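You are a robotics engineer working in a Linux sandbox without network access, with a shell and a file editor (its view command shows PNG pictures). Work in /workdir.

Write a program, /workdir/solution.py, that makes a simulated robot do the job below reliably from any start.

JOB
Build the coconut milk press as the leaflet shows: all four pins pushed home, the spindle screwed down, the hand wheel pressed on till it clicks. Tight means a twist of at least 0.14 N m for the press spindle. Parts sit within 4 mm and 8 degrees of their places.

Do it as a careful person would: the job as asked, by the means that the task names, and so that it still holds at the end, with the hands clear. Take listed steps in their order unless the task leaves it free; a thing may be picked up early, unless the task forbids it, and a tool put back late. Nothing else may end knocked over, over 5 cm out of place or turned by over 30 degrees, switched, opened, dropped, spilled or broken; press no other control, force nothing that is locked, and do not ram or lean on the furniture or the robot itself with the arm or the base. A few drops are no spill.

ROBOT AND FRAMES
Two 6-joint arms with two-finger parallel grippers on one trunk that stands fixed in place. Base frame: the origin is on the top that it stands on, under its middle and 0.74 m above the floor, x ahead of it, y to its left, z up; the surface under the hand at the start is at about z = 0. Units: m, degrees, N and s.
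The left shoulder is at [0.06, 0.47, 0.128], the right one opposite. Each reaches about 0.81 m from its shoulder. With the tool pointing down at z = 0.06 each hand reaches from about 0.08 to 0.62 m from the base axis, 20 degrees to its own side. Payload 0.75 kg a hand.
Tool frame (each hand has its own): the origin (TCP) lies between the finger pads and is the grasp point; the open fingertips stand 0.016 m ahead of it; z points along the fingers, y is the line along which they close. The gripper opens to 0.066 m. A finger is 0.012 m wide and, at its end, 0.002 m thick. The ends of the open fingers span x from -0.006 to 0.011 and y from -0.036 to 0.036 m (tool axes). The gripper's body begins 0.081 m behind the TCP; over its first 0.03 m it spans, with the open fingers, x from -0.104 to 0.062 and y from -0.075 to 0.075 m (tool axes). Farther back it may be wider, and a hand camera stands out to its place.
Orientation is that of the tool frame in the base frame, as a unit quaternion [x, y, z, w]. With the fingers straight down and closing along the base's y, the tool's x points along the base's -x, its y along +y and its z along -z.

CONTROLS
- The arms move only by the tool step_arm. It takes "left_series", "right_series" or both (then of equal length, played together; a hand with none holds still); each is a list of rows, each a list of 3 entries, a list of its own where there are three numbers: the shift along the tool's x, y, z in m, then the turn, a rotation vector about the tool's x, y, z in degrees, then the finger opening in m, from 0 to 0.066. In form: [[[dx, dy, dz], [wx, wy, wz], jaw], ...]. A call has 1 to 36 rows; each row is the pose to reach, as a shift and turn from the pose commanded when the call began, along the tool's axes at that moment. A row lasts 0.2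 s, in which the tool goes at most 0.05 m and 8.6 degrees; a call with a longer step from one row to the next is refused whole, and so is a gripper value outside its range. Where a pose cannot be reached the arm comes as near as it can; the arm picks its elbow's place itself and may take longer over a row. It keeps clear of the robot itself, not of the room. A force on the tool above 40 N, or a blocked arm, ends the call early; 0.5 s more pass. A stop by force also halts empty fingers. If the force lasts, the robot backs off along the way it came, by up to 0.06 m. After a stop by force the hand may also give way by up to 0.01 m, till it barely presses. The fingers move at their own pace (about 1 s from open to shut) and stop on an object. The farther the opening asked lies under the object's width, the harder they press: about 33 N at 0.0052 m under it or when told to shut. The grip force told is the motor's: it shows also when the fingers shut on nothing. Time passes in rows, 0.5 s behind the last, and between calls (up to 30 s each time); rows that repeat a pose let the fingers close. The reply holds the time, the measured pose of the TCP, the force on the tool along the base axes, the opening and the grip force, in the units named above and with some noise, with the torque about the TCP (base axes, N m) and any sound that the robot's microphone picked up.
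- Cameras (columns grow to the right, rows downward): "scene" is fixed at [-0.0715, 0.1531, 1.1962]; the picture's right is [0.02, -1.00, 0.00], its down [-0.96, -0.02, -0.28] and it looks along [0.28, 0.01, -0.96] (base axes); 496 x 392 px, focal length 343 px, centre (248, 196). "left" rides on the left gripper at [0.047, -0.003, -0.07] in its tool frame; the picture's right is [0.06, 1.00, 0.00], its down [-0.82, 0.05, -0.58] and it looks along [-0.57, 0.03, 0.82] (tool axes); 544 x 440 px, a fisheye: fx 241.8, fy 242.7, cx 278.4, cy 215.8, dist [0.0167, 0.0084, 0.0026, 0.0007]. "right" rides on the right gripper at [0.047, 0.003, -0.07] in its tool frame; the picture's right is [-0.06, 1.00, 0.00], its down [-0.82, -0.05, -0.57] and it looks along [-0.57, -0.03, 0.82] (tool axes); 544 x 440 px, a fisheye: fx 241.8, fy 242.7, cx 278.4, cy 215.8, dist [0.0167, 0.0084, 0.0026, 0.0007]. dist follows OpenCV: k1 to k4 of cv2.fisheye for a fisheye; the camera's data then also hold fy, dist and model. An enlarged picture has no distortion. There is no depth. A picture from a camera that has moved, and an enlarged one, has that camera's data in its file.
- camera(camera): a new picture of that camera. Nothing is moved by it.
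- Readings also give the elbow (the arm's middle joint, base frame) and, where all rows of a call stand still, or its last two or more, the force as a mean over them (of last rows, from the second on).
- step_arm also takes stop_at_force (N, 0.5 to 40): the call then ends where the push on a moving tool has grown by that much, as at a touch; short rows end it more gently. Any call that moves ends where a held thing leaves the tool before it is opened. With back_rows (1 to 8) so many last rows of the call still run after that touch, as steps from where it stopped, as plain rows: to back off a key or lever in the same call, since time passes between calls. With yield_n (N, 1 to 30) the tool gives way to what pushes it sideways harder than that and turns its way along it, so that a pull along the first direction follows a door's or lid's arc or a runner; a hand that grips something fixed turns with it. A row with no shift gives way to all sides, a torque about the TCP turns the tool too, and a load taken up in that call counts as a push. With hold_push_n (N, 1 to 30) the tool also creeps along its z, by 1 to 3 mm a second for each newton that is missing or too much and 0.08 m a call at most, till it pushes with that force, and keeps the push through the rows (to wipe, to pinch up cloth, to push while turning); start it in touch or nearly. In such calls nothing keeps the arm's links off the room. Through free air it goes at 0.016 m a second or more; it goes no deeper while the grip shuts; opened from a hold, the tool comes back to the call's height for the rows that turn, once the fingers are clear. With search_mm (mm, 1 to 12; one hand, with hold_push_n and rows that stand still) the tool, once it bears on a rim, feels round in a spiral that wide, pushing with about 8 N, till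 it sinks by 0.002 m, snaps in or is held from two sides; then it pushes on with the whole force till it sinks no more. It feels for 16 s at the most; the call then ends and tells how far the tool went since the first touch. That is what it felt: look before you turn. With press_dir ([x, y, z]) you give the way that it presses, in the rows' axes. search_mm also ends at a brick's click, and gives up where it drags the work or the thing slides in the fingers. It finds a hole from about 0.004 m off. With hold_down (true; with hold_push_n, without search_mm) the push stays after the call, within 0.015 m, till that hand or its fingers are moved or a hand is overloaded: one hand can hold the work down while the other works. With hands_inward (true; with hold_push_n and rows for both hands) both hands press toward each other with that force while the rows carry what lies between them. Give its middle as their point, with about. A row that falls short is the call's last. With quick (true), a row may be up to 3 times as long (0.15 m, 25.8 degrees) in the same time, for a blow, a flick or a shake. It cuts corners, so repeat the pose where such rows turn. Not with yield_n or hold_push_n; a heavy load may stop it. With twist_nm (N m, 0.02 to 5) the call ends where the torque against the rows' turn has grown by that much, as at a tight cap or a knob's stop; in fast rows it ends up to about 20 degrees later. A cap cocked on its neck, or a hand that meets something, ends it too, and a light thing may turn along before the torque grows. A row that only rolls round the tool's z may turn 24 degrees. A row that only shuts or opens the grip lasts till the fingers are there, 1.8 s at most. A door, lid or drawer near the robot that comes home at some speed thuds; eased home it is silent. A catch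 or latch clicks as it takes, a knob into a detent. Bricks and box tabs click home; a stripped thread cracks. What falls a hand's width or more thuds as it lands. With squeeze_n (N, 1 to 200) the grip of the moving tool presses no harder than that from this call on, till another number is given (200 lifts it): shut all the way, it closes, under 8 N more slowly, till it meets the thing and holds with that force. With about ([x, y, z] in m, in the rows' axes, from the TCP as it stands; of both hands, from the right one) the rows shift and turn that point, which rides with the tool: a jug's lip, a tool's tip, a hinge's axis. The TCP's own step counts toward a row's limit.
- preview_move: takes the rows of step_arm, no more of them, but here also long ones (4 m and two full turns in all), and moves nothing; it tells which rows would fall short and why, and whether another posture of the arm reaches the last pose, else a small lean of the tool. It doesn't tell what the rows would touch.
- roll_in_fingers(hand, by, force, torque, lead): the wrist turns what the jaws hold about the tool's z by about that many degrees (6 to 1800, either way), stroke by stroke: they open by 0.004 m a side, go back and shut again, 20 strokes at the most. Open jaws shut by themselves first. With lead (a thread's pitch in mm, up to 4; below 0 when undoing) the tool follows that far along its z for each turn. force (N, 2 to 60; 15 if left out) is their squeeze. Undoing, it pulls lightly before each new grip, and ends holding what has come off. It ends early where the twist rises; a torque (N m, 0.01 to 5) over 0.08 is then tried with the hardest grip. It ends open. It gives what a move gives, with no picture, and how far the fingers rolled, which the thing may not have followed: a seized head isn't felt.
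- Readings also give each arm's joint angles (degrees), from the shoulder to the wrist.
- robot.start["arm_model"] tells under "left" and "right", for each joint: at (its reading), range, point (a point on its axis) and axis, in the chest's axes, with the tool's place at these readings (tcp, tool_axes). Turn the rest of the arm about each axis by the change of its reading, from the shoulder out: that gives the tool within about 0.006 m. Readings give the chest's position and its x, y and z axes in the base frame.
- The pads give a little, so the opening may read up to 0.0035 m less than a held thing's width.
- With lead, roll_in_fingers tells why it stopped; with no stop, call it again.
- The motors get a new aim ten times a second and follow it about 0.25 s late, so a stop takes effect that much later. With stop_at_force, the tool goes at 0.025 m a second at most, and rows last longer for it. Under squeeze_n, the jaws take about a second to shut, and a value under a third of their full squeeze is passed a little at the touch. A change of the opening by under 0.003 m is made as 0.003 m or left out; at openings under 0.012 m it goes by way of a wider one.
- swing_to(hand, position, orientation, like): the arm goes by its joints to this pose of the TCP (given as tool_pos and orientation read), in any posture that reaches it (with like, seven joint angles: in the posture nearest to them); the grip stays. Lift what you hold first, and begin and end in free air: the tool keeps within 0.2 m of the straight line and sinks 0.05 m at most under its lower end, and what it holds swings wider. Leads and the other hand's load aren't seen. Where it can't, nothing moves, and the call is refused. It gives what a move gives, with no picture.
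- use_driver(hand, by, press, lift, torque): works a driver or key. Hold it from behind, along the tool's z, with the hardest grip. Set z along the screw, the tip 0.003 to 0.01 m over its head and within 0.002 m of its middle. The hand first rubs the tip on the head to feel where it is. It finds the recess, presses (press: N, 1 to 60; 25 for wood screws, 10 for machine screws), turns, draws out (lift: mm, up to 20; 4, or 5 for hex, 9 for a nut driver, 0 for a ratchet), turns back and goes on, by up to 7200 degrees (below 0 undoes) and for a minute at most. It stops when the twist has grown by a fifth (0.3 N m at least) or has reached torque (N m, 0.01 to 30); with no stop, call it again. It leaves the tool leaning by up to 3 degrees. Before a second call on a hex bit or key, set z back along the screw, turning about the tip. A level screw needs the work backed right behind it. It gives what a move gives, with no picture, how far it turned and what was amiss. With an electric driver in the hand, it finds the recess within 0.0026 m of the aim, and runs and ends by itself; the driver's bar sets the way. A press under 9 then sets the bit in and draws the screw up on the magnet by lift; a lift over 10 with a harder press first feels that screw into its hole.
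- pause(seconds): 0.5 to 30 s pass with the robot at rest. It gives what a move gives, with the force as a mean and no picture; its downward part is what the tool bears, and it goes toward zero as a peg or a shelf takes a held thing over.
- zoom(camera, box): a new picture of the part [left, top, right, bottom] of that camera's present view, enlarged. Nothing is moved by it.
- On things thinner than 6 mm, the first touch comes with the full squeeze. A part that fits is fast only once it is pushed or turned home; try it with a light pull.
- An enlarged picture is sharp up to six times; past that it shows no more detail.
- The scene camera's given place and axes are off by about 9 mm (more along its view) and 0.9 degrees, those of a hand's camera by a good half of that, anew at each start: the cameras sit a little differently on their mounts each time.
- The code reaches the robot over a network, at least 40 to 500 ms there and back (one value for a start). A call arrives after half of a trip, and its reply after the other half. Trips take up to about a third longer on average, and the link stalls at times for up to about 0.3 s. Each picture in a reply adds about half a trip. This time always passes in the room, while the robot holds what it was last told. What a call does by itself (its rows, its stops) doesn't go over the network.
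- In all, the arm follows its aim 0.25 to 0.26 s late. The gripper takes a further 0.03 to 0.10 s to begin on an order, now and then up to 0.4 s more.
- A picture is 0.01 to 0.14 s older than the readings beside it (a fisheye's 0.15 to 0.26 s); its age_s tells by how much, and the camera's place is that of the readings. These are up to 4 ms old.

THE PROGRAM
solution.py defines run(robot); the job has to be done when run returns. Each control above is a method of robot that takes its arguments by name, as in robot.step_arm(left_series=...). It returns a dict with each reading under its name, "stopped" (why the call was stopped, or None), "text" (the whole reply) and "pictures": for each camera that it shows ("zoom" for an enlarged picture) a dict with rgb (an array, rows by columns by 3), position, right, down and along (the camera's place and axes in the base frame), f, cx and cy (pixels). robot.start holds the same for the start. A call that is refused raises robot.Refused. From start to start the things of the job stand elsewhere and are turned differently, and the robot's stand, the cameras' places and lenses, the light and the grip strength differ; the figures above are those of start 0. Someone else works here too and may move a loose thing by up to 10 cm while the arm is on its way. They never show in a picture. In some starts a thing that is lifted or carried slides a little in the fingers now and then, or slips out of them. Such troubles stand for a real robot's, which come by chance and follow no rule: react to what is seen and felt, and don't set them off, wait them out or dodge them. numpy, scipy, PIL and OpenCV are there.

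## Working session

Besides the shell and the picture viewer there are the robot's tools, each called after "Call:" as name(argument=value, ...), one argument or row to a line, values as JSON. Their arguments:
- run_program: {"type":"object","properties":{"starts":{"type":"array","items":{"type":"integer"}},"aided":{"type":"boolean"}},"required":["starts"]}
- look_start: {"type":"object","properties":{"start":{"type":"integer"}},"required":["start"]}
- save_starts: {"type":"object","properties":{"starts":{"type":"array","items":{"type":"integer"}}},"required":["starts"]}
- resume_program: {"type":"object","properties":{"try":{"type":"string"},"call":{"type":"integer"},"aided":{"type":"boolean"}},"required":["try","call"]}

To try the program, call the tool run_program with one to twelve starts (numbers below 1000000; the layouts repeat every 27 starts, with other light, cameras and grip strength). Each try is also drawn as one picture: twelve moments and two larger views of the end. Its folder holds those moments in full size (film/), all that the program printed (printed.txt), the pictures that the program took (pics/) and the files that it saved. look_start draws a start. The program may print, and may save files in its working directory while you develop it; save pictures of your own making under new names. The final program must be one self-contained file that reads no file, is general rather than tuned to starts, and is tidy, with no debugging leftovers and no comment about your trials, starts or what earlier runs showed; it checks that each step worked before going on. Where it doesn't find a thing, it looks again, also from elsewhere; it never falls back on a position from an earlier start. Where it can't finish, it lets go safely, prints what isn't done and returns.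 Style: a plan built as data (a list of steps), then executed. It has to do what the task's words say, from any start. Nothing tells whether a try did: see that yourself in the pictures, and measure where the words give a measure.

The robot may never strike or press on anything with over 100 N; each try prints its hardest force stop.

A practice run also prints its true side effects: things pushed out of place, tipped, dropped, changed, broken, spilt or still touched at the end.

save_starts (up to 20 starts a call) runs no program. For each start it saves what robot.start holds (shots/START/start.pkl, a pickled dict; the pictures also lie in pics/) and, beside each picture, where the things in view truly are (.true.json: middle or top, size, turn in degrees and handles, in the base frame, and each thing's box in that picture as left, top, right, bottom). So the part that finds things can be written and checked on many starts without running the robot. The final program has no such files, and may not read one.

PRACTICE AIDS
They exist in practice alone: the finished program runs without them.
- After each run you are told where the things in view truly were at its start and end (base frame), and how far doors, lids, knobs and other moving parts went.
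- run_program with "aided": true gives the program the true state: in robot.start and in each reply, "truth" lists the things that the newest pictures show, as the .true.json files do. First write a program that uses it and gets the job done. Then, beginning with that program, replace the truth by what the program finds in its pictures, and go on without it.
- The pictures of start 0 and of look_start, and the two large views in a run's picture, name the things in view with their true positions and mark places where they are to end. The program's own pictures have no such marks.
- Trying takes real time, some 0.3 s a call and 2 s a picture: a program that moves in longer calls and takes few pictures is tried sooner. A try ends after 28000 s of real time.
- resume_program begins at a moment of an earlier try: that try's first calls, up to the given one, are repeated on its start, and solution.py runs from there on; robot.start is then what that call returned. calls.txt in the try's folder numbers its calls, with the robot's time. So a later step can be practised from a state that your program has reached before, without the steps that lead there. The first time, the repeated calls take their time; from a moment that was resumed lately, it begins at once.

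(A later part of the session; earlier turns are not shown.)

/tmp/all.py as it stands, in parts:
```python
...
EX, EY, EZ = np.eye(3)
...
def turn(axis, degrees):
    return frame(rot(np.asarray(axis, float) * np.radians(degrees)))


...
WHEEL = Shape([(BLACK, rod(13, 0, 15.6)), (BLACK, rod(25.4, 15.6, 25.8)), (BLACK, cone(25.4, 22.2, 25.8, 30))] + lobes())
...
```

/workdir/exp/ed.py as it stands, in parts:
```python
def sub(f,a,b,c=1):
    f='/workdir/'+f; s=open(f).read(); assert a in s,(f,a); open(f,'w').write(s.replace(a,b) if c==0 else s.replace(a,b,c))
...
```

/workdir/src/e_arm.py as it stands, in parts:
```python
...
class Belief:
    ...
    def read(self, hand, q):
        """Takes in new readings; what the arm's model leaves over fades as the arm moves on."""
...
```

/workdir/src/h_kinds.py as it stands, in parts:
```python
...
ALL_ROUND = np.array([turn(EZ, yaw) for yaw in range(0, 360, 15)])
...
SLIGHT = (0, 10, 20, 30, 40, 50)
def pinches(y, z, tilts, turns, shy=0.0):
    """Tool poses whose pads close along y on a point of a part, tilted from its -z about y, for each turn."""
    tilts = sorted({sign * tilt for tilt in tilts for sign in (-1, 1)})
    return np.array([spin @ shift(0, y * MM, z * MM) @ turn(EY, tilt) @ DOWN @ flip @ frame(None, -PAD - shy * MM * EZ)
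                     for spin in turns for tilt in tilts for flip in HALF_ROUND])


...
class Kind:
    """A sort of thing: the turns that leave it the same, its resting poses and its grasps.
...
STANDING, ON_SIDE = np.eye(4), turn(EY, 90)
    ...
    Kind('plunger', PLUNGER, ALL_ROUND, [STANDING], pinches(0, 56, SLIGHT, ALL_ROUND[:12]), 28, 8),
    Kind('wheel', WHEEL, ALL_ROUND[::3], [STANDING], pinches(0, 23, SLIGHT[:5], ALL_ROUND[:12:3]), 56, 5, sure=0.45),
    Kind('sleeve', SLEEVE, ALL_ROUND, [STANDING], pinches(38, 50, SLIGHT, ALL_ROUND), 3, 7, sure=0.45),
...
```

```bash
cd /workdir && sed -n 330,530p src/l_fit.py; cat src/m_build.py
```

```text
        lead = self.lead(hop)
        off = carry(self.seated_tool(hop), lead) - carry(self.bench.pose(hop.hand), lead)
        log('     off', -off / MM, self.bench.link.reply[hop.hand + '_wrist_force'])  # dev
        return off @ hop.seat.way(self.bench)

    def line_up(self, hop, millimetres, degrees):
        self.check_hold(hop, millimetres, degrees)
        self.bench.inspect(hop.hand, hop.seat.host)
        self.reachable(hop, self.seated_tool(hop))

    def enter(self, hop, aside):
        """Lines the part up before the seat's mouth and feels it in; tells whether it went in."""
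        arm, seat, way = self.bench.arms[hop.hand], hop.seat, hop.seat.way(self.bench)
        arm.line(moved(self.seated_tool(hop), -way * (seat.depth + 0.007)), 0.008)
        self.line_up(hop, 0.2, 0.3)
        mouth, lead = moved(self.seated_tool(hop), aside - way * seat.depth), self.lead(hop)
        arm.settle(moved(mouth, -way * 0.002), lead, max(0.3 * seat.play, 0.45 * MM))
        log('hover', aside / MM), self.depth_left(hop)  # dev
        for _ in range(4):
            arm.nudge(moved(mouth, way * min(0.004, seat.depth)), lead)
            if self.depth_left(hop) < seat.depth - min(0.003, seat.depth - 0.002):
                self.look_in_hand(hop.name, hop.hand, 0.3, 1.0)
                return self.depth_left(hop) < seat.depth - min(0.0025, seat.depth - 0.002)
        return False

    def lower(self, hop):
        """Takes the part the rest of the way; tells whether it got there."""
        arm, seat, way = self.bench.arms[hop.hand], hop.seat, hop.seat.way(self.bench)
        left, stuck = self.depth_left(hop), 0
        while left > MM and stuck < (4 if left > 0.002 else 1):
            step = min(0.012, left + 0.001)
            goal = moved(self.seated_tool(hop), -way * (left - step))
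            if stuck > 1:
                arm.stir(moved(goal, -way * step), way, 0.6 * stuck * MM, seat.force)
            else:
                arm.line(goal, 0.004, push(way, stuck * seat.force / 2))
            before, left = left, self.depth_left(hop)
            stuck = stuck + 1 if before - left < 0.3 * step else 0
        return left < 0.0025

    def misjudged(self, hop):
        """The shift that makes up for an error along the line of sight, as told by where the part met the seat's face."""
        self.line_up(hop, 0.2, 0.3)
        way, early = hop.seat.way(self.bench), self.depth_left(hop) - hop.seat.depth
        sight = unit(carry(self.bench.pose(hop.hand), self.lead(hop)) - self.bench.eyes.pose(hop.hand)[:3, 3])
        return 0.8 * (way - sight / max(sight @ way, 0.4)) * np.clip(early, -2.5 * MM, 2 * MM)

    def off_centre(self, name):
        return (self.bench.pose(name) - self.bench.pose('base'))[:3, 3] * (1, 1, 0)

    def centre(self, hop):
        """Slides the held part, and with it its host, to the base's axis."""
        arm, host = self.bench.arms[hop.hand], hop.seat.host
        for _ in range(2):
            self.look_in_hand(hop.name, hop.hand, 0.3, 0.5)
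            self.bench.inspect(hop.hand, 'base')
            log('off centre', self.off_centre(hop.name) / MM)  # dev
            if norm(self.off_centre(hop.name)) < 1.3 * MM:
                break
            self.belief.loosen(host, own_doubt(self.bench.things[host], np.array([2, 2, 0.1]), 0.2))
            arm.nudge(moved(arm.pose, -self.off_centre(hop.name)), self.lead(hop))

    def let_go(self, name, hand):
        arm, kind = self.bench.arms[hand], self.bench.things[name]
        arm.relax()
        self.retreats[hand] = arm.pose @ shift(z=-standoffs(kind, inv(self.belief.value[name])[None])[0]), kind.jaw
        self.belief.hang(name, None)
        self.belief.loosen(name, own_doubt(kind, 1.0, 1.5))
        arm.grip(kind.jaw)
        arm.line(self.retreats.pop(hand)[0], 0.012)
        arm.grip(self.bench.spread(hand, arm.pose, kind.jaw))

    def insert(self, hop):
        """Feels for the seat round the place where it is seen, and takes the part in."""
        seat = hop.seat
        self.line_up(hop, 0.3, 0.5)
        across, bias = np.linalg.svd(seat.way(self.bench)[None])[2][1:], np.zeros(3)
        for aside, share in SEARCH:
            if not self.enter(hop, seat.play * np.array(aside) @ across + share * bias):
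                bias = self.misjudged(hop)
            elif self.lower(hop):
                self.left_in[hop.name] = seat
                return self.centre(hop) if seat.sliding else None
        raise Trouble('the %s does not go in' % hop.name)

    def put(self, hop):
        bench, hand, seat = self.bench, hop.hand, hop.seat
        self.venture = hand, self.reachable(hop, self.seated_tool(hop))
        before = moved(self.seated_tool(hop), -seat.way(bench) * (seat.depth + 0.025))
        bench.go(hand, bench.arms[hand].solve(before))
        self.retreats[hand] = before, bench.things[hop.name].jaw
        if seat.host:
            self.insert(hop)
        else:
            self.left_in.pop(hop.name, None)
            self.look_in_hand(hop.name, hand, 0.3, 0.5)
            self.lower(hop)
        self.let_go(hop.name, hand)

    # ---- checking

    def offset(self, name, seat):
        """How far the part lies beside its place and short of it, and by how many degrees it is turned."""
        kind, pose, way = self.bench.things[name], self.bench.pose(name), seat.way(self.bench)
        home = kind.nearest(seat.home(self.bench), pose)
        off = carry(home, kind.shape.middle) - carry(pose, kind.shape.middle)
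        log('   offset', name, -off / MM, '%.1f deg' % gap(home, pose)[1])  # dev
        return norm(off - (off @ way) * way), off @ way, gap(home, pose)[1]

    def within(self, name, seat, short, leniency=1.0):
        """Tells whether the part is believed to be in its seat, at most `short` of its place."""
        aside, left, degrees = self.offset(name, seat)
        leniency *= 2 if left > 0.01 or seat.lead else 1
        return aside < 3.3 * MM * leniency and -3 * MM * leniency < left < short and degrees < 6 * leniency

    def sits(self, name, seat, hand, short, jolt):
        """Tells whether the part is seen in its seat; it gets a second and a third look."""
        bench, sightings = self.bench, 0
        for look in range(3):
            hand = bench.visit(name) if look or hand is None else hand
            if seat.host:
                bench.inspect(hand, seat.host)
            if bench.inspect(hand, name, jolt):
                if self.within(name, seat, short):
                    return True
                sightings += 1
                if sightings == 2:
                    break
        if not sightings:
            bench.forget(name)
        return False

    def choose(self, jobs):
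        """The next hop for the first of these jobs, each a kind and its seat."""
        (kind, seat), loose = jobs[0], self.scout.loose()
        names = [name for name in kind.names if name in loose]
        names = [name for name in names if self.left_in.get(name) is seat] or names
        if not names:
            raise Trouble('the %s is not to be found' % kind.name)
        lying = [name for name in loose if self.bench.things[name].grasps is not None and name not in self.left_in]
        hop = self.planner.rescue(jobs, lying) or self.planner.next_hop({name: self.way_out(name) for name in names}, seat)
        if hop is None or hop.cost > 18.0:
            hop = self.planner.clearing(names, lying) or hop
        if hop is None:
            for name in names:
                self.scout.distrust(name)
            raise Trouble('no grasp brings the %s to its place' % kind.name)
        return hop

    def fit(self, jobs):
        """Brings the first job's part into its seat, and checks it there."""
        for _ in range(6):
            self.scout.review()
            hop = self.choose(jobs)
            self.pick(hop)
            self.put(hop)
            if hop.seat.host:
                return self.accept(hop.name, hop.seat, hop.hand)
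            self.bench.inspect(hop.hand, hop.name, own_doubt(self.bench.things[hop.name], 3, 5))
        raise Trouble('the %s gets no nearer to its place' % jobs[0][0].name)

    def accept(self, name, seat, hand):
        kind = self.bench.things[name]
        if not self.sits(name, seat, hand, seat.short + 3 * MM, own_doubt(kind, 3, 5)):
            raise Trouble('the %s does not sit in its place' % name)
        if seat.sliding and norm(self.off_centre(name)) > 3.3 * MM:
            raise Trouble('the %s stands off the middle' % name)
        pose = self.bench.pose(name)
        self.belief.relabel(name, min(kind.turns, key=lambda like: gap(pose @ like, seat.home(self.bench))[1]))
        self.filled[seat] = name
        self.scout.settled.add(name)

    # ---- after trouble

    def recover(self):
        """Leaves both hands empty and in free air."""
        bench = self.bench
        self.planner.shunned += [self.venture] if self.venture else []
        self.venture = None
        for hand, arm in bench.arms.items():
            if (hand in self.retreats or bench.held(hand)) and 'base' in bench.things:
                self.shaken |= norm((arm.pose - bench.pose('base'))[:2, 3]) < 0.17
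            for name in bench.held(hand):
                if not self.grips(name, hand):
                    bench.forget(name)
            if hand in self.retreats:
                pose, jaw = self.retreats.pop(hand)
                if not bench.held(hand):
                    arm.grip(jaw)
                arm.line(pose, 0.008)
            for name in bench.held(hand):
                seen = self.look_in_hand(name, hand, 2, 3)
                if seen and carry(bench.pose(name), bench.things[name].skin[:, :3])[:, 2].min() < 4 * MM:
                    self.let_go(name, hand)
                else:
                    self.put(self.planner.way_down(name, hand))


# ---------------------------------------------------------------- pressing and screwing

SCREW_PITCH, SCREW_GRIP, TIGHT = 2.0 * MM, 68 * MM, 0.15


class Builder(Fitter):
    """Finishes what the fitter leaves short of its place."""

    def __init__(self, robot):
        super().__init__(robot)
        self.done = set()

    def confirm(self, seat, hand, reach, slack):
        """Tells whether a part that may have gone `reach` mm along its axis is at its place; else it may be loose again."""
        name = self.filled[seat]
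        if self.sits(name, seat, hand, slack, own_doubt(self.bench.things[name], np.array([2, 2, reach]), 2)):
            return True
        if name not in self.bench.things or not self.within(name, seat, seat.short + 4.5 * MM, 1.5):
            self.scout.settled.discard(self.filled.pop(seat))
        return False

    def look_over(self):
        """Looks again, from the top down, at the fitted parts that no other one secures."""
        for seat, name in reversed(list(self.filled.items())):
            secured = any(name.split()[0] in other.secures for other in self.done)
            if seat in self.done and not secured and not self.confirm(seat, None, 3, 0.75 * seat.slack):
                log('UNDONE', [step.words for step in PLAN if step.seat is seat])  # dev
                self.done.remove(seat)
        self.shaken = False

    # ---- pressing

    def pusher(self, name, start, end, way):
        """The hand, its turn and the point of its shut fingertips that push best from start to end."""
        count, best = 2500, (np.inf, None, None, None)
        turns = (hinge(True, DICE.uniform(-110, 110, count)) @ hinge(False, -DICE.uniform(0, 80, count)) @ DOWN
                 @ hinge(True, DICE.uniform(-180, 180, count)))
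        ahead = way @ turns[:, :3, :3]
        turns, ahead = turns[ahead[:, 2] > 0.5], ahead[ahead[:, 2] > 0.5]
        tips = np.c_[np.clip(25 * ahead[:, 0], -5, 7), np.zeros(len(ahead)), np.full(len(ahead), 17)] * MM
        turns[:, :3, 3] = -np.einsum('nij,nj->ni', turns[:, :3, :3], tips)
        for hand in SIDE:
            obstacles = self.bench.obstacles(hand, [name], False)
            cost = 3 * (1 - ahead[:, 2]) + 4 * ahead[:, 1] ** 2
            for point, share in ((start - 0.025 * way, 0.3), (start, 0.3), (end, 0.5)):
                cost = cost + share * self.planner.costs(hand, moved(turns, point), obstacles, hand_balls(0.0), 3 * MM)
            i = cost.argmin()
            best = min(best, (cost[i], hand, turns[i], tips[i]), key=lambda option: option[0])
        if best[1] is None:
            raise Trouble('no hand reaches the %s to press it' % name)
        log('pusher', '%.1f' % best[0], best[1], way @ best[2][:3, :3])  # dev
        return best[1:]

    def press(self, seat, face, enough):
        """Pushes a part toward its place by a point on it, ever harder till `enough(newtons, metres left)`."""
        bench, name, way = self.bench, self.filled[seat], seat.way(self.bench)
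        hand, turned, tip = self.pusher(name, carry(bench.pose(name), face), carry(seat.home(bench), face), way)
        arm, kind = bench.arms[hand], bench.things[name]
        before = moved(turned, carry(bench.pose(name), face) - 0.025 * way)
        self.venture = hand, before
        bench.park(OTHER[hand])
        arm.jaw = bench.spread(hand, before, 0.02)
        bench.go(hand, arm.solve(before))
        bench.inspect(hand, seat.host)
        bench.inspect(hand, name, own_doubt(kind, 2, 2))
        start = carry(bench.pose(name), face)
        end = start + way * self.offset(name, seat)[1]
        end += (np.eye(3) - np.outer(way, way)) @ (carry(seat.home(bench), face) - end) / 2
        self.retreats[hand] = before, 0.0
        arm.grip(0.0)
        arm.line(moved(turned, start - 0.004 * way), 0.008)
        arm.settle(moved(turned, start - 0.003 * way), tip, 0.8 * MM, 3)
        force, left = 0.0, (end - carry(arm.pose, tip)) @ way
        with contextlib.suppress(Stopped):
            while force < 33:
                step = np.clip(left, 0.001, 0.008)
                arm.line(moved(turned, end - way * (left - step)), 0.004, np.r_[way, np.cross(turned[:3, :3] @ tip, way)] * force)
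                earlier, left = left, (end - carry(arm.pose, tip)) @ way
                log('  press', force, (carry(arm.pose, tip) - end) / MM, bench.link.reply[hand + '_wrist_force'])  # dev
                if enough(force, left):
                    break
                force += 4 * (earlier - left < 0.5 * step or left < 0.001)
        self.belief.put(name, moved(kind.nearest(seat.home(bench), bench.pose(name)), -way * max(left, 0)), own_doubt(kind, 3, 2))
        arm.line(moved(turned, end - way * (max(left, 0) + 0.025)), 0.008)
        del self.retreats[hand]
        arm.grip(bench.spread(hand, arm.pose, 0.02))
        return hand

    def push_home(self, seat):
        for firm in (12, 24):
            hand = self.press(seat, np.zeros(3), lambda force, left: force >= firm and left < 1.5 * MM)
            if self.confirm(seat, hand, 8, seat.slack):
                return
            if seat not in self.filled:
                break
        raise Trouble('a pin does not go home')

    def click_on(self, seat):
        link = self.bench.link
        link.sounds = ''
        hand = self.press(seat, np.array([0, 0, 30 * MM]), lambda force, left: 'snap' in link.sounds or 'click' in link.sounds)
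        if not self.confirm(seat, hand, 3, seat.slack):
            raise Trouble('the wheel does not go on')

    # ---- screwing

    def spanner(self, name):
        """The hand and its tool poses, about the spindle's collar, for the best clockwise stroke."""
        yaws, options = np.arange(720, 0, -5.0), []
        collar = carry(self.bench.pose(name), SCREW_GRIP * EZ)
        for hand in SIDE:
            obstacles = self.bench.obstacles(hand, [name], False)
            for tilt in (10, 20, 28, 36, 45):
                for flip in HALF_ROUND:
                    turns = hinge(True, yaws) @ turn(EY, tilt) @ DOWN @ flip @ frame(None, -PAD)
                    tools = moved(turns, collar)
                    cost = self.planner.costs(hand, tools, obstacles, hand_balls(0.045))
                    cost[1:][np.abs(np.diff(posture(hand, tools), axis=0)).max(1) > 14] = np.inf
                    for count in (9, 15, 21, 27, 33):
                        worst = np.lib.stride_tricks.sliding_window_view(cost, count).max(1)
                        first = worst.argmin()
                        options.append((worst[first] + 130 / count, hand, turns[first:first + count]))
        cost, hand, turns = min(options, key=lambda option: option[0])
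        if not np.isfinite(cost):
            raise Trouble('no hand can turn the spindle')
        log('spanner %.1f' % cost, hand, len(turns), 'tilt %.0f' % angle(turns[0, :3, 2], -EZ))  # dev
        return hand, turns

    def stroke(self, name, hand, turns, torque):
        """Grips the collar, turns it till the stroke ends or the torque is there, and opens; tells the degrees."""
        arm, collar = self.bench.arms[hand], carry(self.bench.pose(name), SCREW_GRIP * EZ)
        tools, whole = moved(turns, collar), 5.0 * (len(turns) - 1)
        here = np.argmin([gap(tool, arm.pose)[1] for tool in tools])
        arm.follow(arm.solve(tools[here::-1]))
        arm.settle(tools[0], PAD, 0.7 * MM, 2)
        arm.grip(0.0)
        if not self.grips(name, hand):
            raise Trouble('the hand missed the spindle')
        tools[:, 2, 3] -= np.linspace(0, whole / 360 * SCREW_PITCH, len(tools))
        try:
            arm.follow(arm.solve(tools[1:]), push(-EZ, 3), twist_nm=torque)
            arm.relax()
            degrees = None
        except Stopped:
            degrees = gap(tools[0], arm.pose)[1]
        log('stroke', degrees, self.bench.link.reply[hand + '_wrist_torque'], self.bench.link.reply[hand + '_wrist_force'])  # dev
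        arm.grip(0.044)
        arm.regain()
        return degrees

    def screw_down(self, seat):
        """Turns the spindle, stroke by stroke, till it bears on the plunger and twice holds against the wrist."""
        bench, name = self.bench, self.filled[seat]
        hand, turns = self.spanner(name)
        arm, kind, held = bench.arms[hand], bench.things[name], 0
        middle = moved(turns[len(turns) // 2], carry(bench.pose(name), SCREW_GRIP * EZ))
        self.venture = hand, middle
        bench.park(OTHER[hand])
        arm.jaw = OPEN
        bench.go(hand, arm.solve(middle @ shift(z=-0.045)))
        heights = []
        while held < 2:
            bench.inspect(hand, seat.host)
            self.belief.loosen(name, own_doubt(kind, np.array([0.2, 0.2, 0.8]), 0.2))
            bench.inspect(hand, name, own_doubt(kind, np.array([0.5, 0.5, 2]), 0.5))
            heights.append(self.offset(name, seat)[1])
            if len(heights) > 3 * 360 / (5 * len(turns)) and heights[-int(3 * 360 / (5 * len(turns))) - 1] - heights[-1] < SCREW_PITCH / 2:
                if heights[-1] < 1.5 * MM:
                    break
                raise Trouble('the spindle turns without going down')
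            if len(heights) == 1:
                self.retreats[hand], arm.jaw = (middle @ shift(z=-0.045), 0.044), 0.044
                arm.line(moved(turns[len(turns) // 2], carry(bench.pose(name), SCREW_GRIP * EZ)), 0.008)
            stopped = self.stroke(name, hand, turns, TIGHT * (1 + 0.45 * held)) is not None
            self.retreats[hand] = arm.pose @ shift(z=-0.045), 0.044
            held = held + 1 if stopped and heights[-1] < 2.5 * MM else 0
        arm.line(self.retreats.pop(hand)[0], 0.01)
        arm.grip(OPEN)
        if not self.confirm(seat, hand, 1, seat.slack):
            raise Trouble('the spindle is not down')
```

```bash
cd /workdir && cat src/n_run.py exp/devlog.py exp/drop.py exp/off.py
```

```text
# ---------------------------------------------------------------- the plan

def at(x, y, z):
    return shift(x * MM, y * MM, z * MM)


def pin_seat(host, y, z):
    return Seat(host, at(-45, y, z) @ turn(EY, 90), depth=24, play=1.8, way=EX, lead=76.5, short=32.5, slack=2, force=8)


Step = collections.namedtuple('Step', 'words part seat finish', defaults=[None])

PLAN = [
    Step('stand the cup in its ring', 'cup', Seat('base', at(CUP_X, 0, PLATE), depth=5.3, play=1.4)),
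    Step('set the pan on the pedestal, spout over the cup', 'pan', Seat('base', at(0, 0, 46.3), depth=5, play=1.4)),
    Step('lay the drain disc in the pan', 'disc', Seat('base', at(0, 0, 53.1), depth=15.2, play=2)),
    Step('stand the sleeve on the disc', 'sleeve', Seat('disc', at(0, 0, 5), depth=6, play=2, sliding=True)),
    Step('lower the plunger into the sleeve', 'plunger', Seat('sleeve', at(0, 0, 6), depth=52, play=1.5, sliding=True)),
    Step('stand the right upright in its mortise', 'upright', Seat('base', at(0, -POST_Y, 16.1), depth=30, play=1.8)),
    Step('stand the left upright in its mortise', 'upright', Seat('base', at(0, POST_Y, 16.1), depth=30, play=1.8)),
    Step('lay the beam on the uprights', 'beam', Seat('base', at(0, 0, 158.1), depth=30, play=1.8, secures=['upright'])),
    Step('push the lower right pin home', 'pin', pin_seat('base', -POST_Y, 31.2), Builder.push_home),
    Step('push the lower left pin home', 'pin', pin_seat('base', POST_Y, 31.2), Builder.push_home),
    Step('push the upper right pin home', 'pin', pin_seat('beam', -POST_Y, 15), Builder.push_home),
    Step('push the upper left pin home', 'pin', pin_seat('beam', POST_Y, 15), Builder.push_home),
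    Step('screw the spindle down tight', 'spindle',
         Seat('beam', at(0, 0, -22.6), depth=40, play=1.5, short=14.5, slack=2, secures=['spindle', 'plunger', 'pan']),
         Builder.screw_down),
    Step('press the hand wheel on till it clicks', 'wheel',
         Seat('beam', at(0, 0, 49.7), depth=5, play=1.2, short=8.7, slack=2.5), Builder.click_on),
]


def persist(builder, action, tries):
    """Does something, clearing up and beginning anew after each trouble; tells whether it worked."""
    for attempt in range(tries):
        try:
            if attempt:
                builder.recover()
            action()
            return True
        except (Trouble, builder.bench.link.robot.Refused) as trouble:
            print('Trouble: %s.' % trouble)
            log('TROUBLE', trouble)  # dev
    return False


def undone(builder):
    return [step for step in PLAN if step.seat not in builder.done]


def advance(builder):
    """Does the first step that isn't done, with an eye on those that follow."""
    if builder.shaken:
        builder.look_over()
    steps = undone(builder)
    for step in steps[:1]:
        if step.seat not in builder.filled:
            builder.fit([(KINDS[later.part], later.seat) for later in steps])
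        if step.finish:
            step.finish(builder, step.seat)
        builder.done.add(step.seat)
        builder.venture, builder.shaken = None, step is PLAN[-1]


def withdraw(builder):
    builder.recover()
    for hand in SIDE:
        builder.bench.park(hand)


def run(robot):
    robot = Counted(robot)  # dev
    builder = Builder(robot) if fresh(robot) else None  # dev: builder = Builder(robot)
    builder, first = resumed(robot, builder)  # dev
    if first >= 0 or persist(builder, builder.scout.begin, 3):  # dev: if persist(builder, builder.scout.begin, 3):
        for _ in range(2 * len(PLAN)):
            checkpoint(builder, len(builder.done))  # dev
            if not (undone(builder) or builder.shaken) or not persist(builder, lambda: advance(builder), 7):
                break
    persist(builder, lambda: withdraw(builder), 4)
    for step in undone(builder):
        print('Not done: %s.' % step.words)
    if not undone(builder):
        print('The press is built.')
    finale(builder)  # dev


import pickle, os, time
np.set_printoptions(suppress=True,linewidth=170,precision=1)
def six(M): return np.r_[M[:3,3]*1000,np.degrees(rotvec(M))].round(1)
LOGF=[None]; CALLS=[0]; SEEN=[]
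def log(*a):
    if LOGF[0] is None: LOGF[0]=open('log.txt','w')
    LOGF[0].write('%d '%CALLS[0]+' '.join(map(str,a))+'\n'); LOGF[0].flush()
def seen(bench,view,name,shape,others,hidden,m,good,jolted):
    cam=bench.pose((view.camera,'camera')); k=len(SEEN); SEEN.append(0)
    log('   see#%d'%k,view.camera,name,'q%.2f w%d s%.1f'%(m.quality,m.weight,m.surprise),six(inv(bench.pose(name))@m.pose),('' if good else 'BAD')+('JOLT' if jolted else ''))
    with open('seen.pkl','ab') as f:
        pickle.dump(dict(k=k,name=name,camera=view.camera,jpg=cv2.imencode('.jpg',view.rgb,[1,96])[1],f=view.focal,c=view.centre,cam=cam,prior=bench.pose(name),cov=bench.belief.spread(name,(view.camera,'camera')),found=m.pose,q=m.quality,widths=view.widths,
            things={n:(kd.name,bench.pose(n)) for n,kd in bench.things.items()},tools={h:bench.pose(h) for h in SIDE},joints={h:bench.belief.wrist(h)[0] for h in SIDE}),f)
class Counted:
    def __init__(s,robot): s.r=robot; s.start=robot.start; s.Refused=robot.Refused; s.truth=None
    def __getattr__(s,n):
        def f(**k):
            CALLS[0]+=1; r=getattr(s.r,n)(**k)
            if r.get('truth'): s.truth=r['truth']
            snd=[l for l in r.get('text','').split('\n') if any(w in l for w in('sound','heard','click','thud','crack'))]
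            if snd: log('SOUND',snd)
            open('texts.txt','a').write('#%d %s\n%s\n'%(CALLS[0],n,r.get('text','')))
            return r
        return f
TRUE={'steel cup':('cup',0),'spouted drip pan':('pan',90),'drain disc':('disc',0),'perforated sleeve':('sleeve',0),'wooden plunger':('plunger',0),'pine upright':('upright',-90),'cross beam':('beam',90),'cross pin':('pin',90),'press spindle':('spindle',90),'hand wheel':('wheel',30),'upright holder':('holder',90),'pin rest':('rest',90)}
def true_poses(things):
    out=[]
    for t in things:
        if t['name'] not in TRUE: continue
        k,dy=TRUE[t['name']]; K=KINDS[k]; P=shift(*t['centre'][:2])@turn(EZ,t['yaw']+dy)
        if k=='pin': P=P@shift(-0.038,0,0.014)@turn(EY,90)
        elif k=='upright' and t['tilt']>45: P=P@turn(EZ,90)@K.rests[1 if t['foot_top_z'][1]<0.028 else 2]
        else: P=P@K.rests[0]
        out.append((k,P))
    return out
def register():
    import sys,types
    m=sys.modules['devmod']=types.ModuleType('devmod')
    for n,c in list(globals().items()):
        if isinstance(c,type) and c.__module__ in (__name__,'devmod'): c.__module__='devmod'; setattr(m,n,c)
def shared():
    return {**{'kind:'+n:k for n,k in KINDS.items()},**{'seat:%d'%i:s.seat for i,s in enumerate(PLAN)}}
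def checkpoint(builder,tag):
    register(); bench=builder.bench; ids={id(v):k for k,v in shared().items()}; ids[id(bench.link.robot)]='robot'
    class P(pickle.Pickler):
        def persistent_id(s,o): return ids.get(id(o))
    field=bench.clutter.field; bench.clutter.field=None
    if os.path.exists('cp_%s.pkl'%tag): tag='%s.%d'%(tag,CALLS[0])
    with open('cp_%s.pkl'%tag,'wb') as f: P(f).dump((builder,CALLS[0]))
    bench.clutter.field=field
def resumed(robot,builder):
    if builder is not None: return builder,-1
    path=open('/workdir/exp/resume.txt').read().strip(); register(); S=shared(); S['robot']=robot
    class U(pickle.Unpickler):
        def persistent_load(s,k): return S[k]
    builder,CALLS[0]=U(open(path,'rb')).load(); builder.bench.clutter=Clutter(builder.bench.clutter.heights)
    k=int(path.split('cp_')[1].split('.')[0])
    if not hasattr(builder,'done'): builder.done={s.seat for s in PLAN[:k]}; builder.shaken=k==len(PLAN); builder.scout.settled.discard('holder')
    return builder,k
def fresh(robot): return robot.start['clock']<1
def finale(builder):
    b=builder.bench
    v=b.eyes.look('scene',carry(b.pose('base'),[(x,y,z) for x in (-0.13,0.06) for y in (-0.13,0.13) for z in (0,0.25)]),0.01)
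    cv2.imwrite('final.jpg',v.rgb[:,:,::-1]); log('END cpu %.0f'%time.process_time())
def truth_vs(bench,name):
    T=[P for k,P in true_poses(bench.link.robot.truth or []) if k==bench.things[name].name]
    raw=[t for t in bench.link.robot.truth or [] if TRUE.get(t['name'],(0,))[0]==bench.things[name].name]
    if raw:
        t=min(raw,key=lambda t:norm(np.array(t['centre'])-carry(bench.pose(name),bench.things[name].shape.middle)))
        log('TRUTH',name,t['centre'],t['yaw'],t['tilt'],t['foot_top_z'],'belief',(carry(bench.pose(name),bench.things[name].shape.middle)*1000).round(1))
def charted(scout,finders):
    h=scout.bench.clutter.heights; im=cv2.applyColorMap(np.clip(h/0.3*255,0,255).astype(np.uint8),cv2.COLORMAP_JET); im[h==0]=40; im[(h==0)&(scout.tops>0)]=90
    im=cv2.resize(im,None,fx=5,fy=5,interpolation=cv2.INTER_NEAREST)
    for n,k in scout.bench.things.items():
        for p in carry(scout.bench.pose(n),k.skin[:,:3]): cv2.circle(im,tuple(((p[:2]-SQUARES[0,0,:2])/SQUARE*5+2)[::-1].astype(int)),1,(255,255,255),-1)
    cv2.imwrite('chart%d.png'%CALLS[0],im[::-1,::-1])
    for i,f in enumerate(finders):
        o=f.view.rgb[:,:,::-1].copy(); o[(f.covered>0)&(cv2.erode(f.covered,np.ones((3,3)))==0)]=(0,0,255); cv2.imwrite('view%d_%d.jpg'%(CALLS[0],i),o)
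def truth_all(bench):
    T=true_poses(bench.link.robot.truth or [])
    log('ERR',' '.join('%s:%.0f'%(n.replace(' ',''),1000*min([norm((carry(P,k.shape.middle)-carry(bench.pose(n),k.shape.middle))[:2]) for kk,P in T if kk==k.name]+[0.999])) for n,k in bench.things.items()))


def run(robot):
    robot = Counted(robot); builder = Builder(robot); bench = builder.bench; rng = np.random.default_rng(int(abs(robot.start['left_joint angles'][0]*1000+robot.start['pictures']['scene']['f']*100)))
    persist(builder, builder.scout.begin, 3)
    checkpoint(builder, 0)
    def snap(tag, point):
        v = bench.eyes.look('scene', point[None], 0.09)
        if v is not None: cv2.imwrite('drop_%s.jpg' % tag, v.rgb[:, :, ::-1])
    def best(names, how):
        options = []
        for name in names:
            kind = bench.things[name]; st = builder.planner.starts(name)
            for hand in SIDE:
                c = st[hand] + how(kind); i = c.argmin()
                options.append(Hop(name, hand, kind.levelling(bench.pose(name)) @ kind.grasps[i], Seat(None, np.eye(4), 3, 4), np.eye(4), c[i]))
        return cheapest(options)
    for k, kname in enumerate(['pin', 'wheel', 'pin', 'upright', 'pin', 'cup', 'wheel', 'pin']):
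        state = {}
        def drop():
            names = [n for n in KINDS[kname].names if n in bench.things]
            if kname == 'pin':
                slots = bench.pose('rest') @ PIN_SLOTS
                names = [n for n in names if min(norm((bench.pose(n) - s)[:3, 3]) for s in slots) < 0.006]
            hop = best(names, lambda kind: rng.uniform(0, 1.5, len(kind.grasps))) if names else None
            if hop is None: return
            arm = bench.arms[hop.hand]; state['at'] = carry(bench.pose(hop.name), bench.things[hop.name].shape.middle)
            h = rng.uniform(0.02, 0.045)
            builder.way_out = lambda name: h * EZ
            builder.check_hold = lambda *a: None
            try: builder.pick(hop)
            finally: del builder.way_out, builder.check_hold
            arm.grip(bench.things[hop.name].jaw)
            builder.retreats[hop.hand] = moved(arm.pose, 0.03 * EZ), bench.things[hop.name].jaw
            log('DROPPED', k, hop.name, 'h %.0f' % (h * 1000), state['at'] * 1000)
            bench.forget(hop.name); state['name'] = hop.name
        persist(builder, drop, 2)
        if 'name' not in state: continue
        def find():
            builder.recover()
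            for hand in SIDE: bench.park(hand)
            snap('%d_%s' % (k, kname), state['at'])
            for t in robot.truth or []:
                if TRUE.get(t['name'], (0,))[0] == kname: log('TRUTH', t['name'], t['centre'], t['yaw'], t['tilt'])
            builder.scout.review()
            log('MISSING', builder.scout.missing())
        persist(builder, find, 2)
        checkpoint(builder, k + 1)
        builder.scout.wanted = [n for n in builder.scout.wanted if n in bench.things]
exec(open('/workdir/exp/dev.py').read())
exec(open('/workdir/exp/devlog.py').read())
def log(*a): print(*a)
def load(path):
    register(); S=shared(); S['robot']=None
    class U(pickle.Unpickler):
        def persistent_load(s,k): return S[k]
    builder,_=U(open(path,'rb')).load(); builder.bench.clutter=Clutter(builder.bench.clutter.heights)
    return builder
```

```bash
cd /workdir && cp -r src /tmp/src_bak9 && python3 - <<'E'
exec(open('/workdir/exp/ed.py').read())
sub('src/h_kinds.py',"""    Kind('wheel', WHEEL, ALL_ROUND[::3], [STANDING], pinches(0, 23, SLIGHT[:5], ALL_ROUND[:12:3]), 56, 5, sure=0.45),""",
"""    Kind('wheel', WHEEL, ALL_ROUND[::3], [STANDING, turn(EY, 45) @ turn(EZ, 22.5)],
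         pinches(0, 23, SLIGHT[:5], ALL_ROUND[:12:3]), 56, 5, sure=0.45),""")
E
cat exp/ed.py; cat exp/dev.py; cat src/e_arm.py; grep -h "DROPPED\|TRUTH hand" runs/037*/log.txt | grep -i wheel
```

```text
def sub(f,a,b,c=1):
    f='/workdir/'+f; s=open(f).read(); assert a in s,(f,a); open(f,'w').write(s.replace(a,b) if c==0 else s.replace(a,b,c))
def between(f,a,b,new):
    """replace from the start of a up to (not including) b; b=None: to the end"""
    f='/workdir/'+f; s=open(f).read(); i=s.index(a); j=s.index(b,i+1) if b else len(s); open(f,'w').write(s[:i]+new+s[j:])
import os
os.environ.setdefault('OMP_NUM_THREADS','1'); os.environ.setdefault('OPENBLAS_NUM_THREADS','1')
import glob,sys,pickle,time,json
sys.path.insert(0,'/workdir')
import mont
exec(compile(''.join(open(f).read() for f in sorted(glob.glob('/workdir/src/[a-y]_*.py'))),'/tmp/all.py','exec'))
open('/tmp/all.py','w').write(''.join(open(f).read() for f in sorted(glob.glob('/workdir/src/[a-y]_*.py'))))
np.set_printoptions(suppress=True,linewidth=170,precision=2)
def campose(p):
    U,_,V=np.linalg.svd(np.array([p['right'],p['down'],p['along']]).T); return frame(U@V,p['position'])
def mkview(p): return View(p['rgb'],p['f'],np.array([p['cx'],p['cy']])-0.5,'cam')
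def rpose(r,h): return frame(Rotation.from_quat(r[h+'_orientation']).as_matrix(),r[h+'_tool_pos'])
def draw(view,camera,shape,pose,others=(),im=None,col=(0,0,255),hidden=FINGER):
    if im is None: im=view.rgb[:,:,::-1].copy()
    o=Outline(view,camera,shape,pose,others,3.0,hidden)
    for a in o.pixels: cv2.circle(im,tuple(np.round(a*16).astype(int)),10,col,-1,cv2.LINE_AA,4)
    return im
def six(M): return np.r_[M[:3,3]*1000,np.degrees(rotvec(M))]


# ---------------------------------------------------------------- the arms' joints (degrees)

SIDE = {'left': -1.0, 'right': 1.0}
OTHER = {'left': 'right', 'right': 'left'}
LINKS = np.array([(0, 0, 0), (0, 0, 0), (0.05955, 0, 0.3), (0, 0, 0.3), (0, 0, 0), (0, 0, 0), (0, 0, 0.1998)])
ROLLS = np.array([True, False, False, True, False, True])
LOWEST, HIGHEST = np.array([-150, -85, 22, -165, 10, -168]), np.array([150, 66, 160, 165, 121, 168])
MASSES = np.array([0, 0.79, 0.32, 0.41, 0.115, 0.85])
CENTRES = np.array([(0, 0, 0), (0, 0, 0.2), (0, 0, 0.106), (0, 0, -0.05), (0, 0, 0.047), (0.01, 0, 0.11)])


def shoulder(hand):
    return np.array([0.06, -0.47 * SIDE[hand], 0.128])


def hinge(roll, degrees):
    """Rotations about z (a roll) or y, for any number of angles."""
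    cos, sin = np.cos(np.radians(degrees)), np.sin(np.radians(degrees))
    i, j = (0, 1) if roll else (2, 0)
    result = np.tile(np.eye(4), np.shape(degrees) + (1, 1))
    result[..., i, i], result[..., j, j], result[..., j, i], result[..., i, j] = cos, cos, sin, -sin
    return result


def chain(hand, q):
    """The frames of the six links and of the tool, for any number of postures."""
    frames = [frame(None, shoulder(hand))]
    for k, roll in enumerate(ROLLS):
        link = hinge(roll, q[..., k] * (SIDE[hand] if roll else 1))
        link[..., :3, 3] = LINKS[k]
        frames.append(frames[-1] @ link)
    return np.stack(frames[1:] + [frames[-1] @ frame(None, LINKS[6])], -3)


def tool_at(hand, q):
    return chain(hand, q)[..., 6, :, :]


def posture(hand, tool):
    """The elbow-up postures that reach the tool poses; NaN where there is none."""
    side, upper, fore = SIDE[hand], norm(LINKS[2]), norm(LINKS[3])
    wrist = tool[..., :3, 3] - LINKS[6, 2] * tool[..., :3, 2] - shoulder(hand)
    reach = np.linalg.norm(wrist, axis=-1)
    waist = np.degrees(np.arctan2(wrist[..., 1], wrist[..., 0]))
    with np.errstate(invalid='ignore'):
        lean = np.arccos(wrist[..., 2] / reach)
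        first = np.degrees(lean - np.arccos((upper ** 2 + reach ** 2 - fore ** 2) / (2 * upper * reach))
                           - np.arctan2(LINKS[2, 0], LINKS[2, 2]))
        second = np.degrees(lean + np.arccos((fore ** 2 + reach ** 2 - upper ** 2) / (2 * fore * reach)))
    w = np.swapaxes(hinge(True, waist) @ hinge(False, second), -1, -2)[..., :3, :3] @ tool[..., :3, :3]
    rest = np.degrees([side * np.arctan2(w[..., 1, 2], w[..., 0, 2]), np.arccos(np.clip(w[..., 2, 2], -1, 1)),
                       side * np.arctan2(w[..., 2, 1], -w[..., 2, 0])])
    return np.stack([side * waist, first, second - first, *rest], -1)


def leeway(q):
    """How many degrees the postures stay inside the joints' useful range."""
    return np.nan_to_num(np.minimum(q - LOWEST, HIGHEST - q).min(-1), nan=-99.0)


def joint_axes(hand, frames):
    return np.where(ROLLS[:, None], SIDE[hand] * frames[:6, :3, 2], frames[:6, :3, 1])


def levers(hand, q):
    """The tool's shift and turn in the base frame for a radian of each joint."""
    frames = chain(hand, q)
    axes = joint_axes(hand, frames)
    return np.c_[np.cross(axes, frames[6, :3, 3] - frames[:6, :3, 3]), axes].T


def weight_torque(hand, q):
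    frames = chain(hand, q)
    centres = np.einsum('kij,kj->ki', frames[:6, :3, :3], CENTRES) + frames[:6, :3, 3]
    beyond = np.triu(np.ones((6, 6))) * MASSES
    moment = beyond @ centres - beyond.sum(1, keepdims=True) * frames[:6, :3, 3]
    return (np.cross(moment, -9.81 * EZ) * joint_axes(hand, frames)).sum(1)


def read_tool(reply, hand):
    return frame(Rotation.from_quat(reply[hand + '_orientation']).as_matrix(), reply[hand + '_tool_pos'])


def read_joints(reply, hand):
    """The joint readings, refined by the finer reading of the tool's place."""
    q, tool = np.delete(np.array(reply[hand + '_joint angles'], float), 2), read_tool(reply, hand)
    now = tool_at(hand, q)
    trust = np.r_[np.full(3, 1 / (0.06 * MM)), np.full(3, 1 / np.radians(0.05))]
    miss = np.r_[tool[:3, 3] - now[:3, 3], rotvec(tool[:3, :3] @ now[:3, :3].T)] * trust
    slope = np.radians(levers(hand, q)) * trust[:, None]
    return q + np.linalg.solve(slope.T @ slope + np.eye(6) / 0.05 ** 2, slope.T @ miss)


def read_camera(picture):
    u, _, v = np.linalg.svd(np.array([picture['right'], picture['down'], picture['along']], float).T)
    return frame(u @ v, picture['position'])


# ---------------------------------------------------------------- what is believed, and how surely

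JOINT_DOUBT = np.array([1.4, 0.7, 0.7, 3.2, 2.0, 2.8])
GIVE, GIVE_DOUBT = np.array([0, 0, -0.07, 0.15, 0.1, 0]), np.array([0.01, 0.04, 0.06, 0.2, 0.2, 0.1])
MOUNT_DOUBT, SLACK = doubt(np.array([5, 4, 3]), 0.4), doubt(0.4, 0.1)


class Belief:
    """A Kalman filter over the arms' errors and over frames that hang from one another."""

    def __init__(self):
        self.value, self.parent, self.index, self.cov = {}, {}, {}, np.zeros((0, 0))
        self.readings, self.wrists = {}, {}

    def put(self, name, value, cov, parent=None):
        if name not in self.index:
            self.index[name] = slice(len(self.cov), len(self.cov) + 6)
            self.cov = np.pad(self.cov, (0, 6))
        part = self.index[name]
        self.value[name], self.parent[name] = value, parent
        self.cov[part], self.cov[:, part] = 0, 0
        self.cov[part, part] = cov

    def doubt_arm(self, hand):
        """Starts afresh on an arm's errors, from the best values so far."""
        self.put((hand, 'offset'), self.value.get((hand, 'offset'), np.zeros(6)), np.diag(JOINT_DOUBT ** 2))
        self.put((hand, 'give'), GIVE.copy(), np.diag(GIVE_DOUBT ** 2))
        link = adjoint(frame(None, shoulder(hand)))
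        self.put((hand, 'mount'), np.eye(4), link @ MOUNT_DOUBT @ link.T)
        self.put(hand, np.eye(4), SLACK)
        self.wrists.pop(hand, None)

    def read(self, hand, q):
        """Takes in new readings; what the arm's model leaves over fades as the arm moves on."""
        kept = np.exp(-norm(q - self.readings.get(hand, q)) / 35)
        part = self.index[hand]
        self.cov[part] *= kept
        self.cov[:, part] *= kept
        self.cov[part, part] += (1 - kept ** 2) * SLACK
        self.value[hand], self.readings[hand] = twist(untwist(self.value[hand]) * kept), q
        self.wrists.pop(hand, None)

    def error(self, hand, q):
        return self.value[hand, 'offset'] + self.value[hand, 'give'] * weight_torque(hand, q)

    def wrist(self, hand):
        """The arm's true joints, the tool pose that they give and its slopes."""
        if hand not in self.wrists:
            q = self.readings[hand] + self.error(hand, self.readings[hand])
            tool = tool_at(hand, q)
            slope = adjoint(frame(tool[:3, :3].T)) @ np.radians(levers(hand, q))
            self.wrists[hand] = q, tool, slope, weight_torque(hand, q)
        return self.wrists[hand]

    def pose(self, name):
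        if name is None:
            return np.eye(4)
        if name in SIDE:
            return self.value[name, 'mount'] @ self.wrist(name)[1] @ self.value[name]
        return self.pose(self.parent[name]) @ self.value[name]

    def jacobian(self, name):
        result = np.zeros((6, len(self.cov)))
        if name in SIDE:
            tool, slope, torque = self.wrist(name)[1:]
            result[:, self.index[name, 'mount']] = adjoint(inv(tool))
            result[:, self.index[name, 'offset']], result[:, self.index[name, 'give']] = slope, slope * torque
        elif name is not None:
            result = adjoint(inv(self.value[name])) @ self.jacobian(self.parent[name])
        if name is not None:
            result[:, self.index[name]] += np.eye(6)
        return result

    def between(self, name, other):
        """How the twist of one frame, seen from another, follows the state."""
        return self.jacobian(name) - adjoint(inv(self.pose(name)) @ self.pose(other)) @ self.jacobian(other)

    def spread(self, name, other=None):
        link = self.between(name, other)
        return link @ self.cov @ link.T

    def hang(self, name, parent):
        """From now on the frame moves with another parent."""
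        link, part = self.between(name, parent), self.index[name]
        self.value[name], self.parent[name] = inv(self.pose(parent)) @ self.pose(name), parent
        row = link @ self.cov
        self.cov[part], self.cov[:, part] = row, row.T
        self.cov[part, part] = row @ link.T

    def relabel(self, name, like):
        """Describes a frame by another that is fixed to it."""
        link, part = adjoint(inv(like)), self.index[name]
        self.value[name] = self.value[name] @ like
        self.cov[part] = link @ self.cov[part]
        self.cov[:, part] = self.cov[:, part] @ link.T

    def loosen(self, name, cov):
        self.cov[self.index[name], self.index[name]] += cov

    def take(self, name, camera, found, noise):
        """Takes in a match of the frame, made with the prior spread(name, camera) + noise."""
        link = self.between(name, camera)
        before = link @ self.cov @ link.T + noise
        gain = np.linalg.solve(before, link @ self.cov).T
        step = gain @ untwist(inv(self.pose(name)) @ found.pose)
        self.cov = self.cov - gain @ (before - np.linalg.inv(np.linalg.inv(before) + found.information)) @ gain.T
        self.cov = (self.cov + self.cov.T) / 2
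        for key, part in self.index.items():
            value = self.value[key]
            self.value[key] = value + step[part] if value.ndim == 1 else value @ twist(step[part])
        self.wrists.clear()
129 DROPPED 1 wheel h 36 [401.  569.4  15.1]
134 TRUTH hand wheel [0.396, 0.568, 0.015] -164.0 0
267 DROPPED 6 wheel h 30 [401.1 568.7  15.1]
272 TRUTH hand wheel [0.414, 0.566, 0.019] -160.0 44
133 DROPPED 1 wheel h 32 [367.5 543.7  15. ]
137 TRUTH hand wheel [0.36, 0.533, 0.019] -146.0 44
135 DROPPED 1 wheel h 26 [532.6 554.3  14.9]
140 TRUTH hand wheel [0.523, 0.541, 0.019] 98.0 44
133 DROPPED 1 wheel h 25 [563.5 447.2  14.8]
138 TRUTH hand wheel [0.561, 0.448, 0.015] -151.0 0
291 DROPPED 6 wheel h 22 [565.6 446.1  14.9]
296 TRUTH hand wheel [0.56, 0.448, 0.015] -150.0 0
135 DROPPED 1 wheel h 20 [453.5 472.6  15.2]
140 TRUTH hand wheel [0.457, 0.471, 0.015] -92.0 0
288 DROPPED 6 wheel h 43 [452.5 472.8  14.7]
293 TRUTH hand wheel [0.473, 0.483, 0.019] -77.0 44
```

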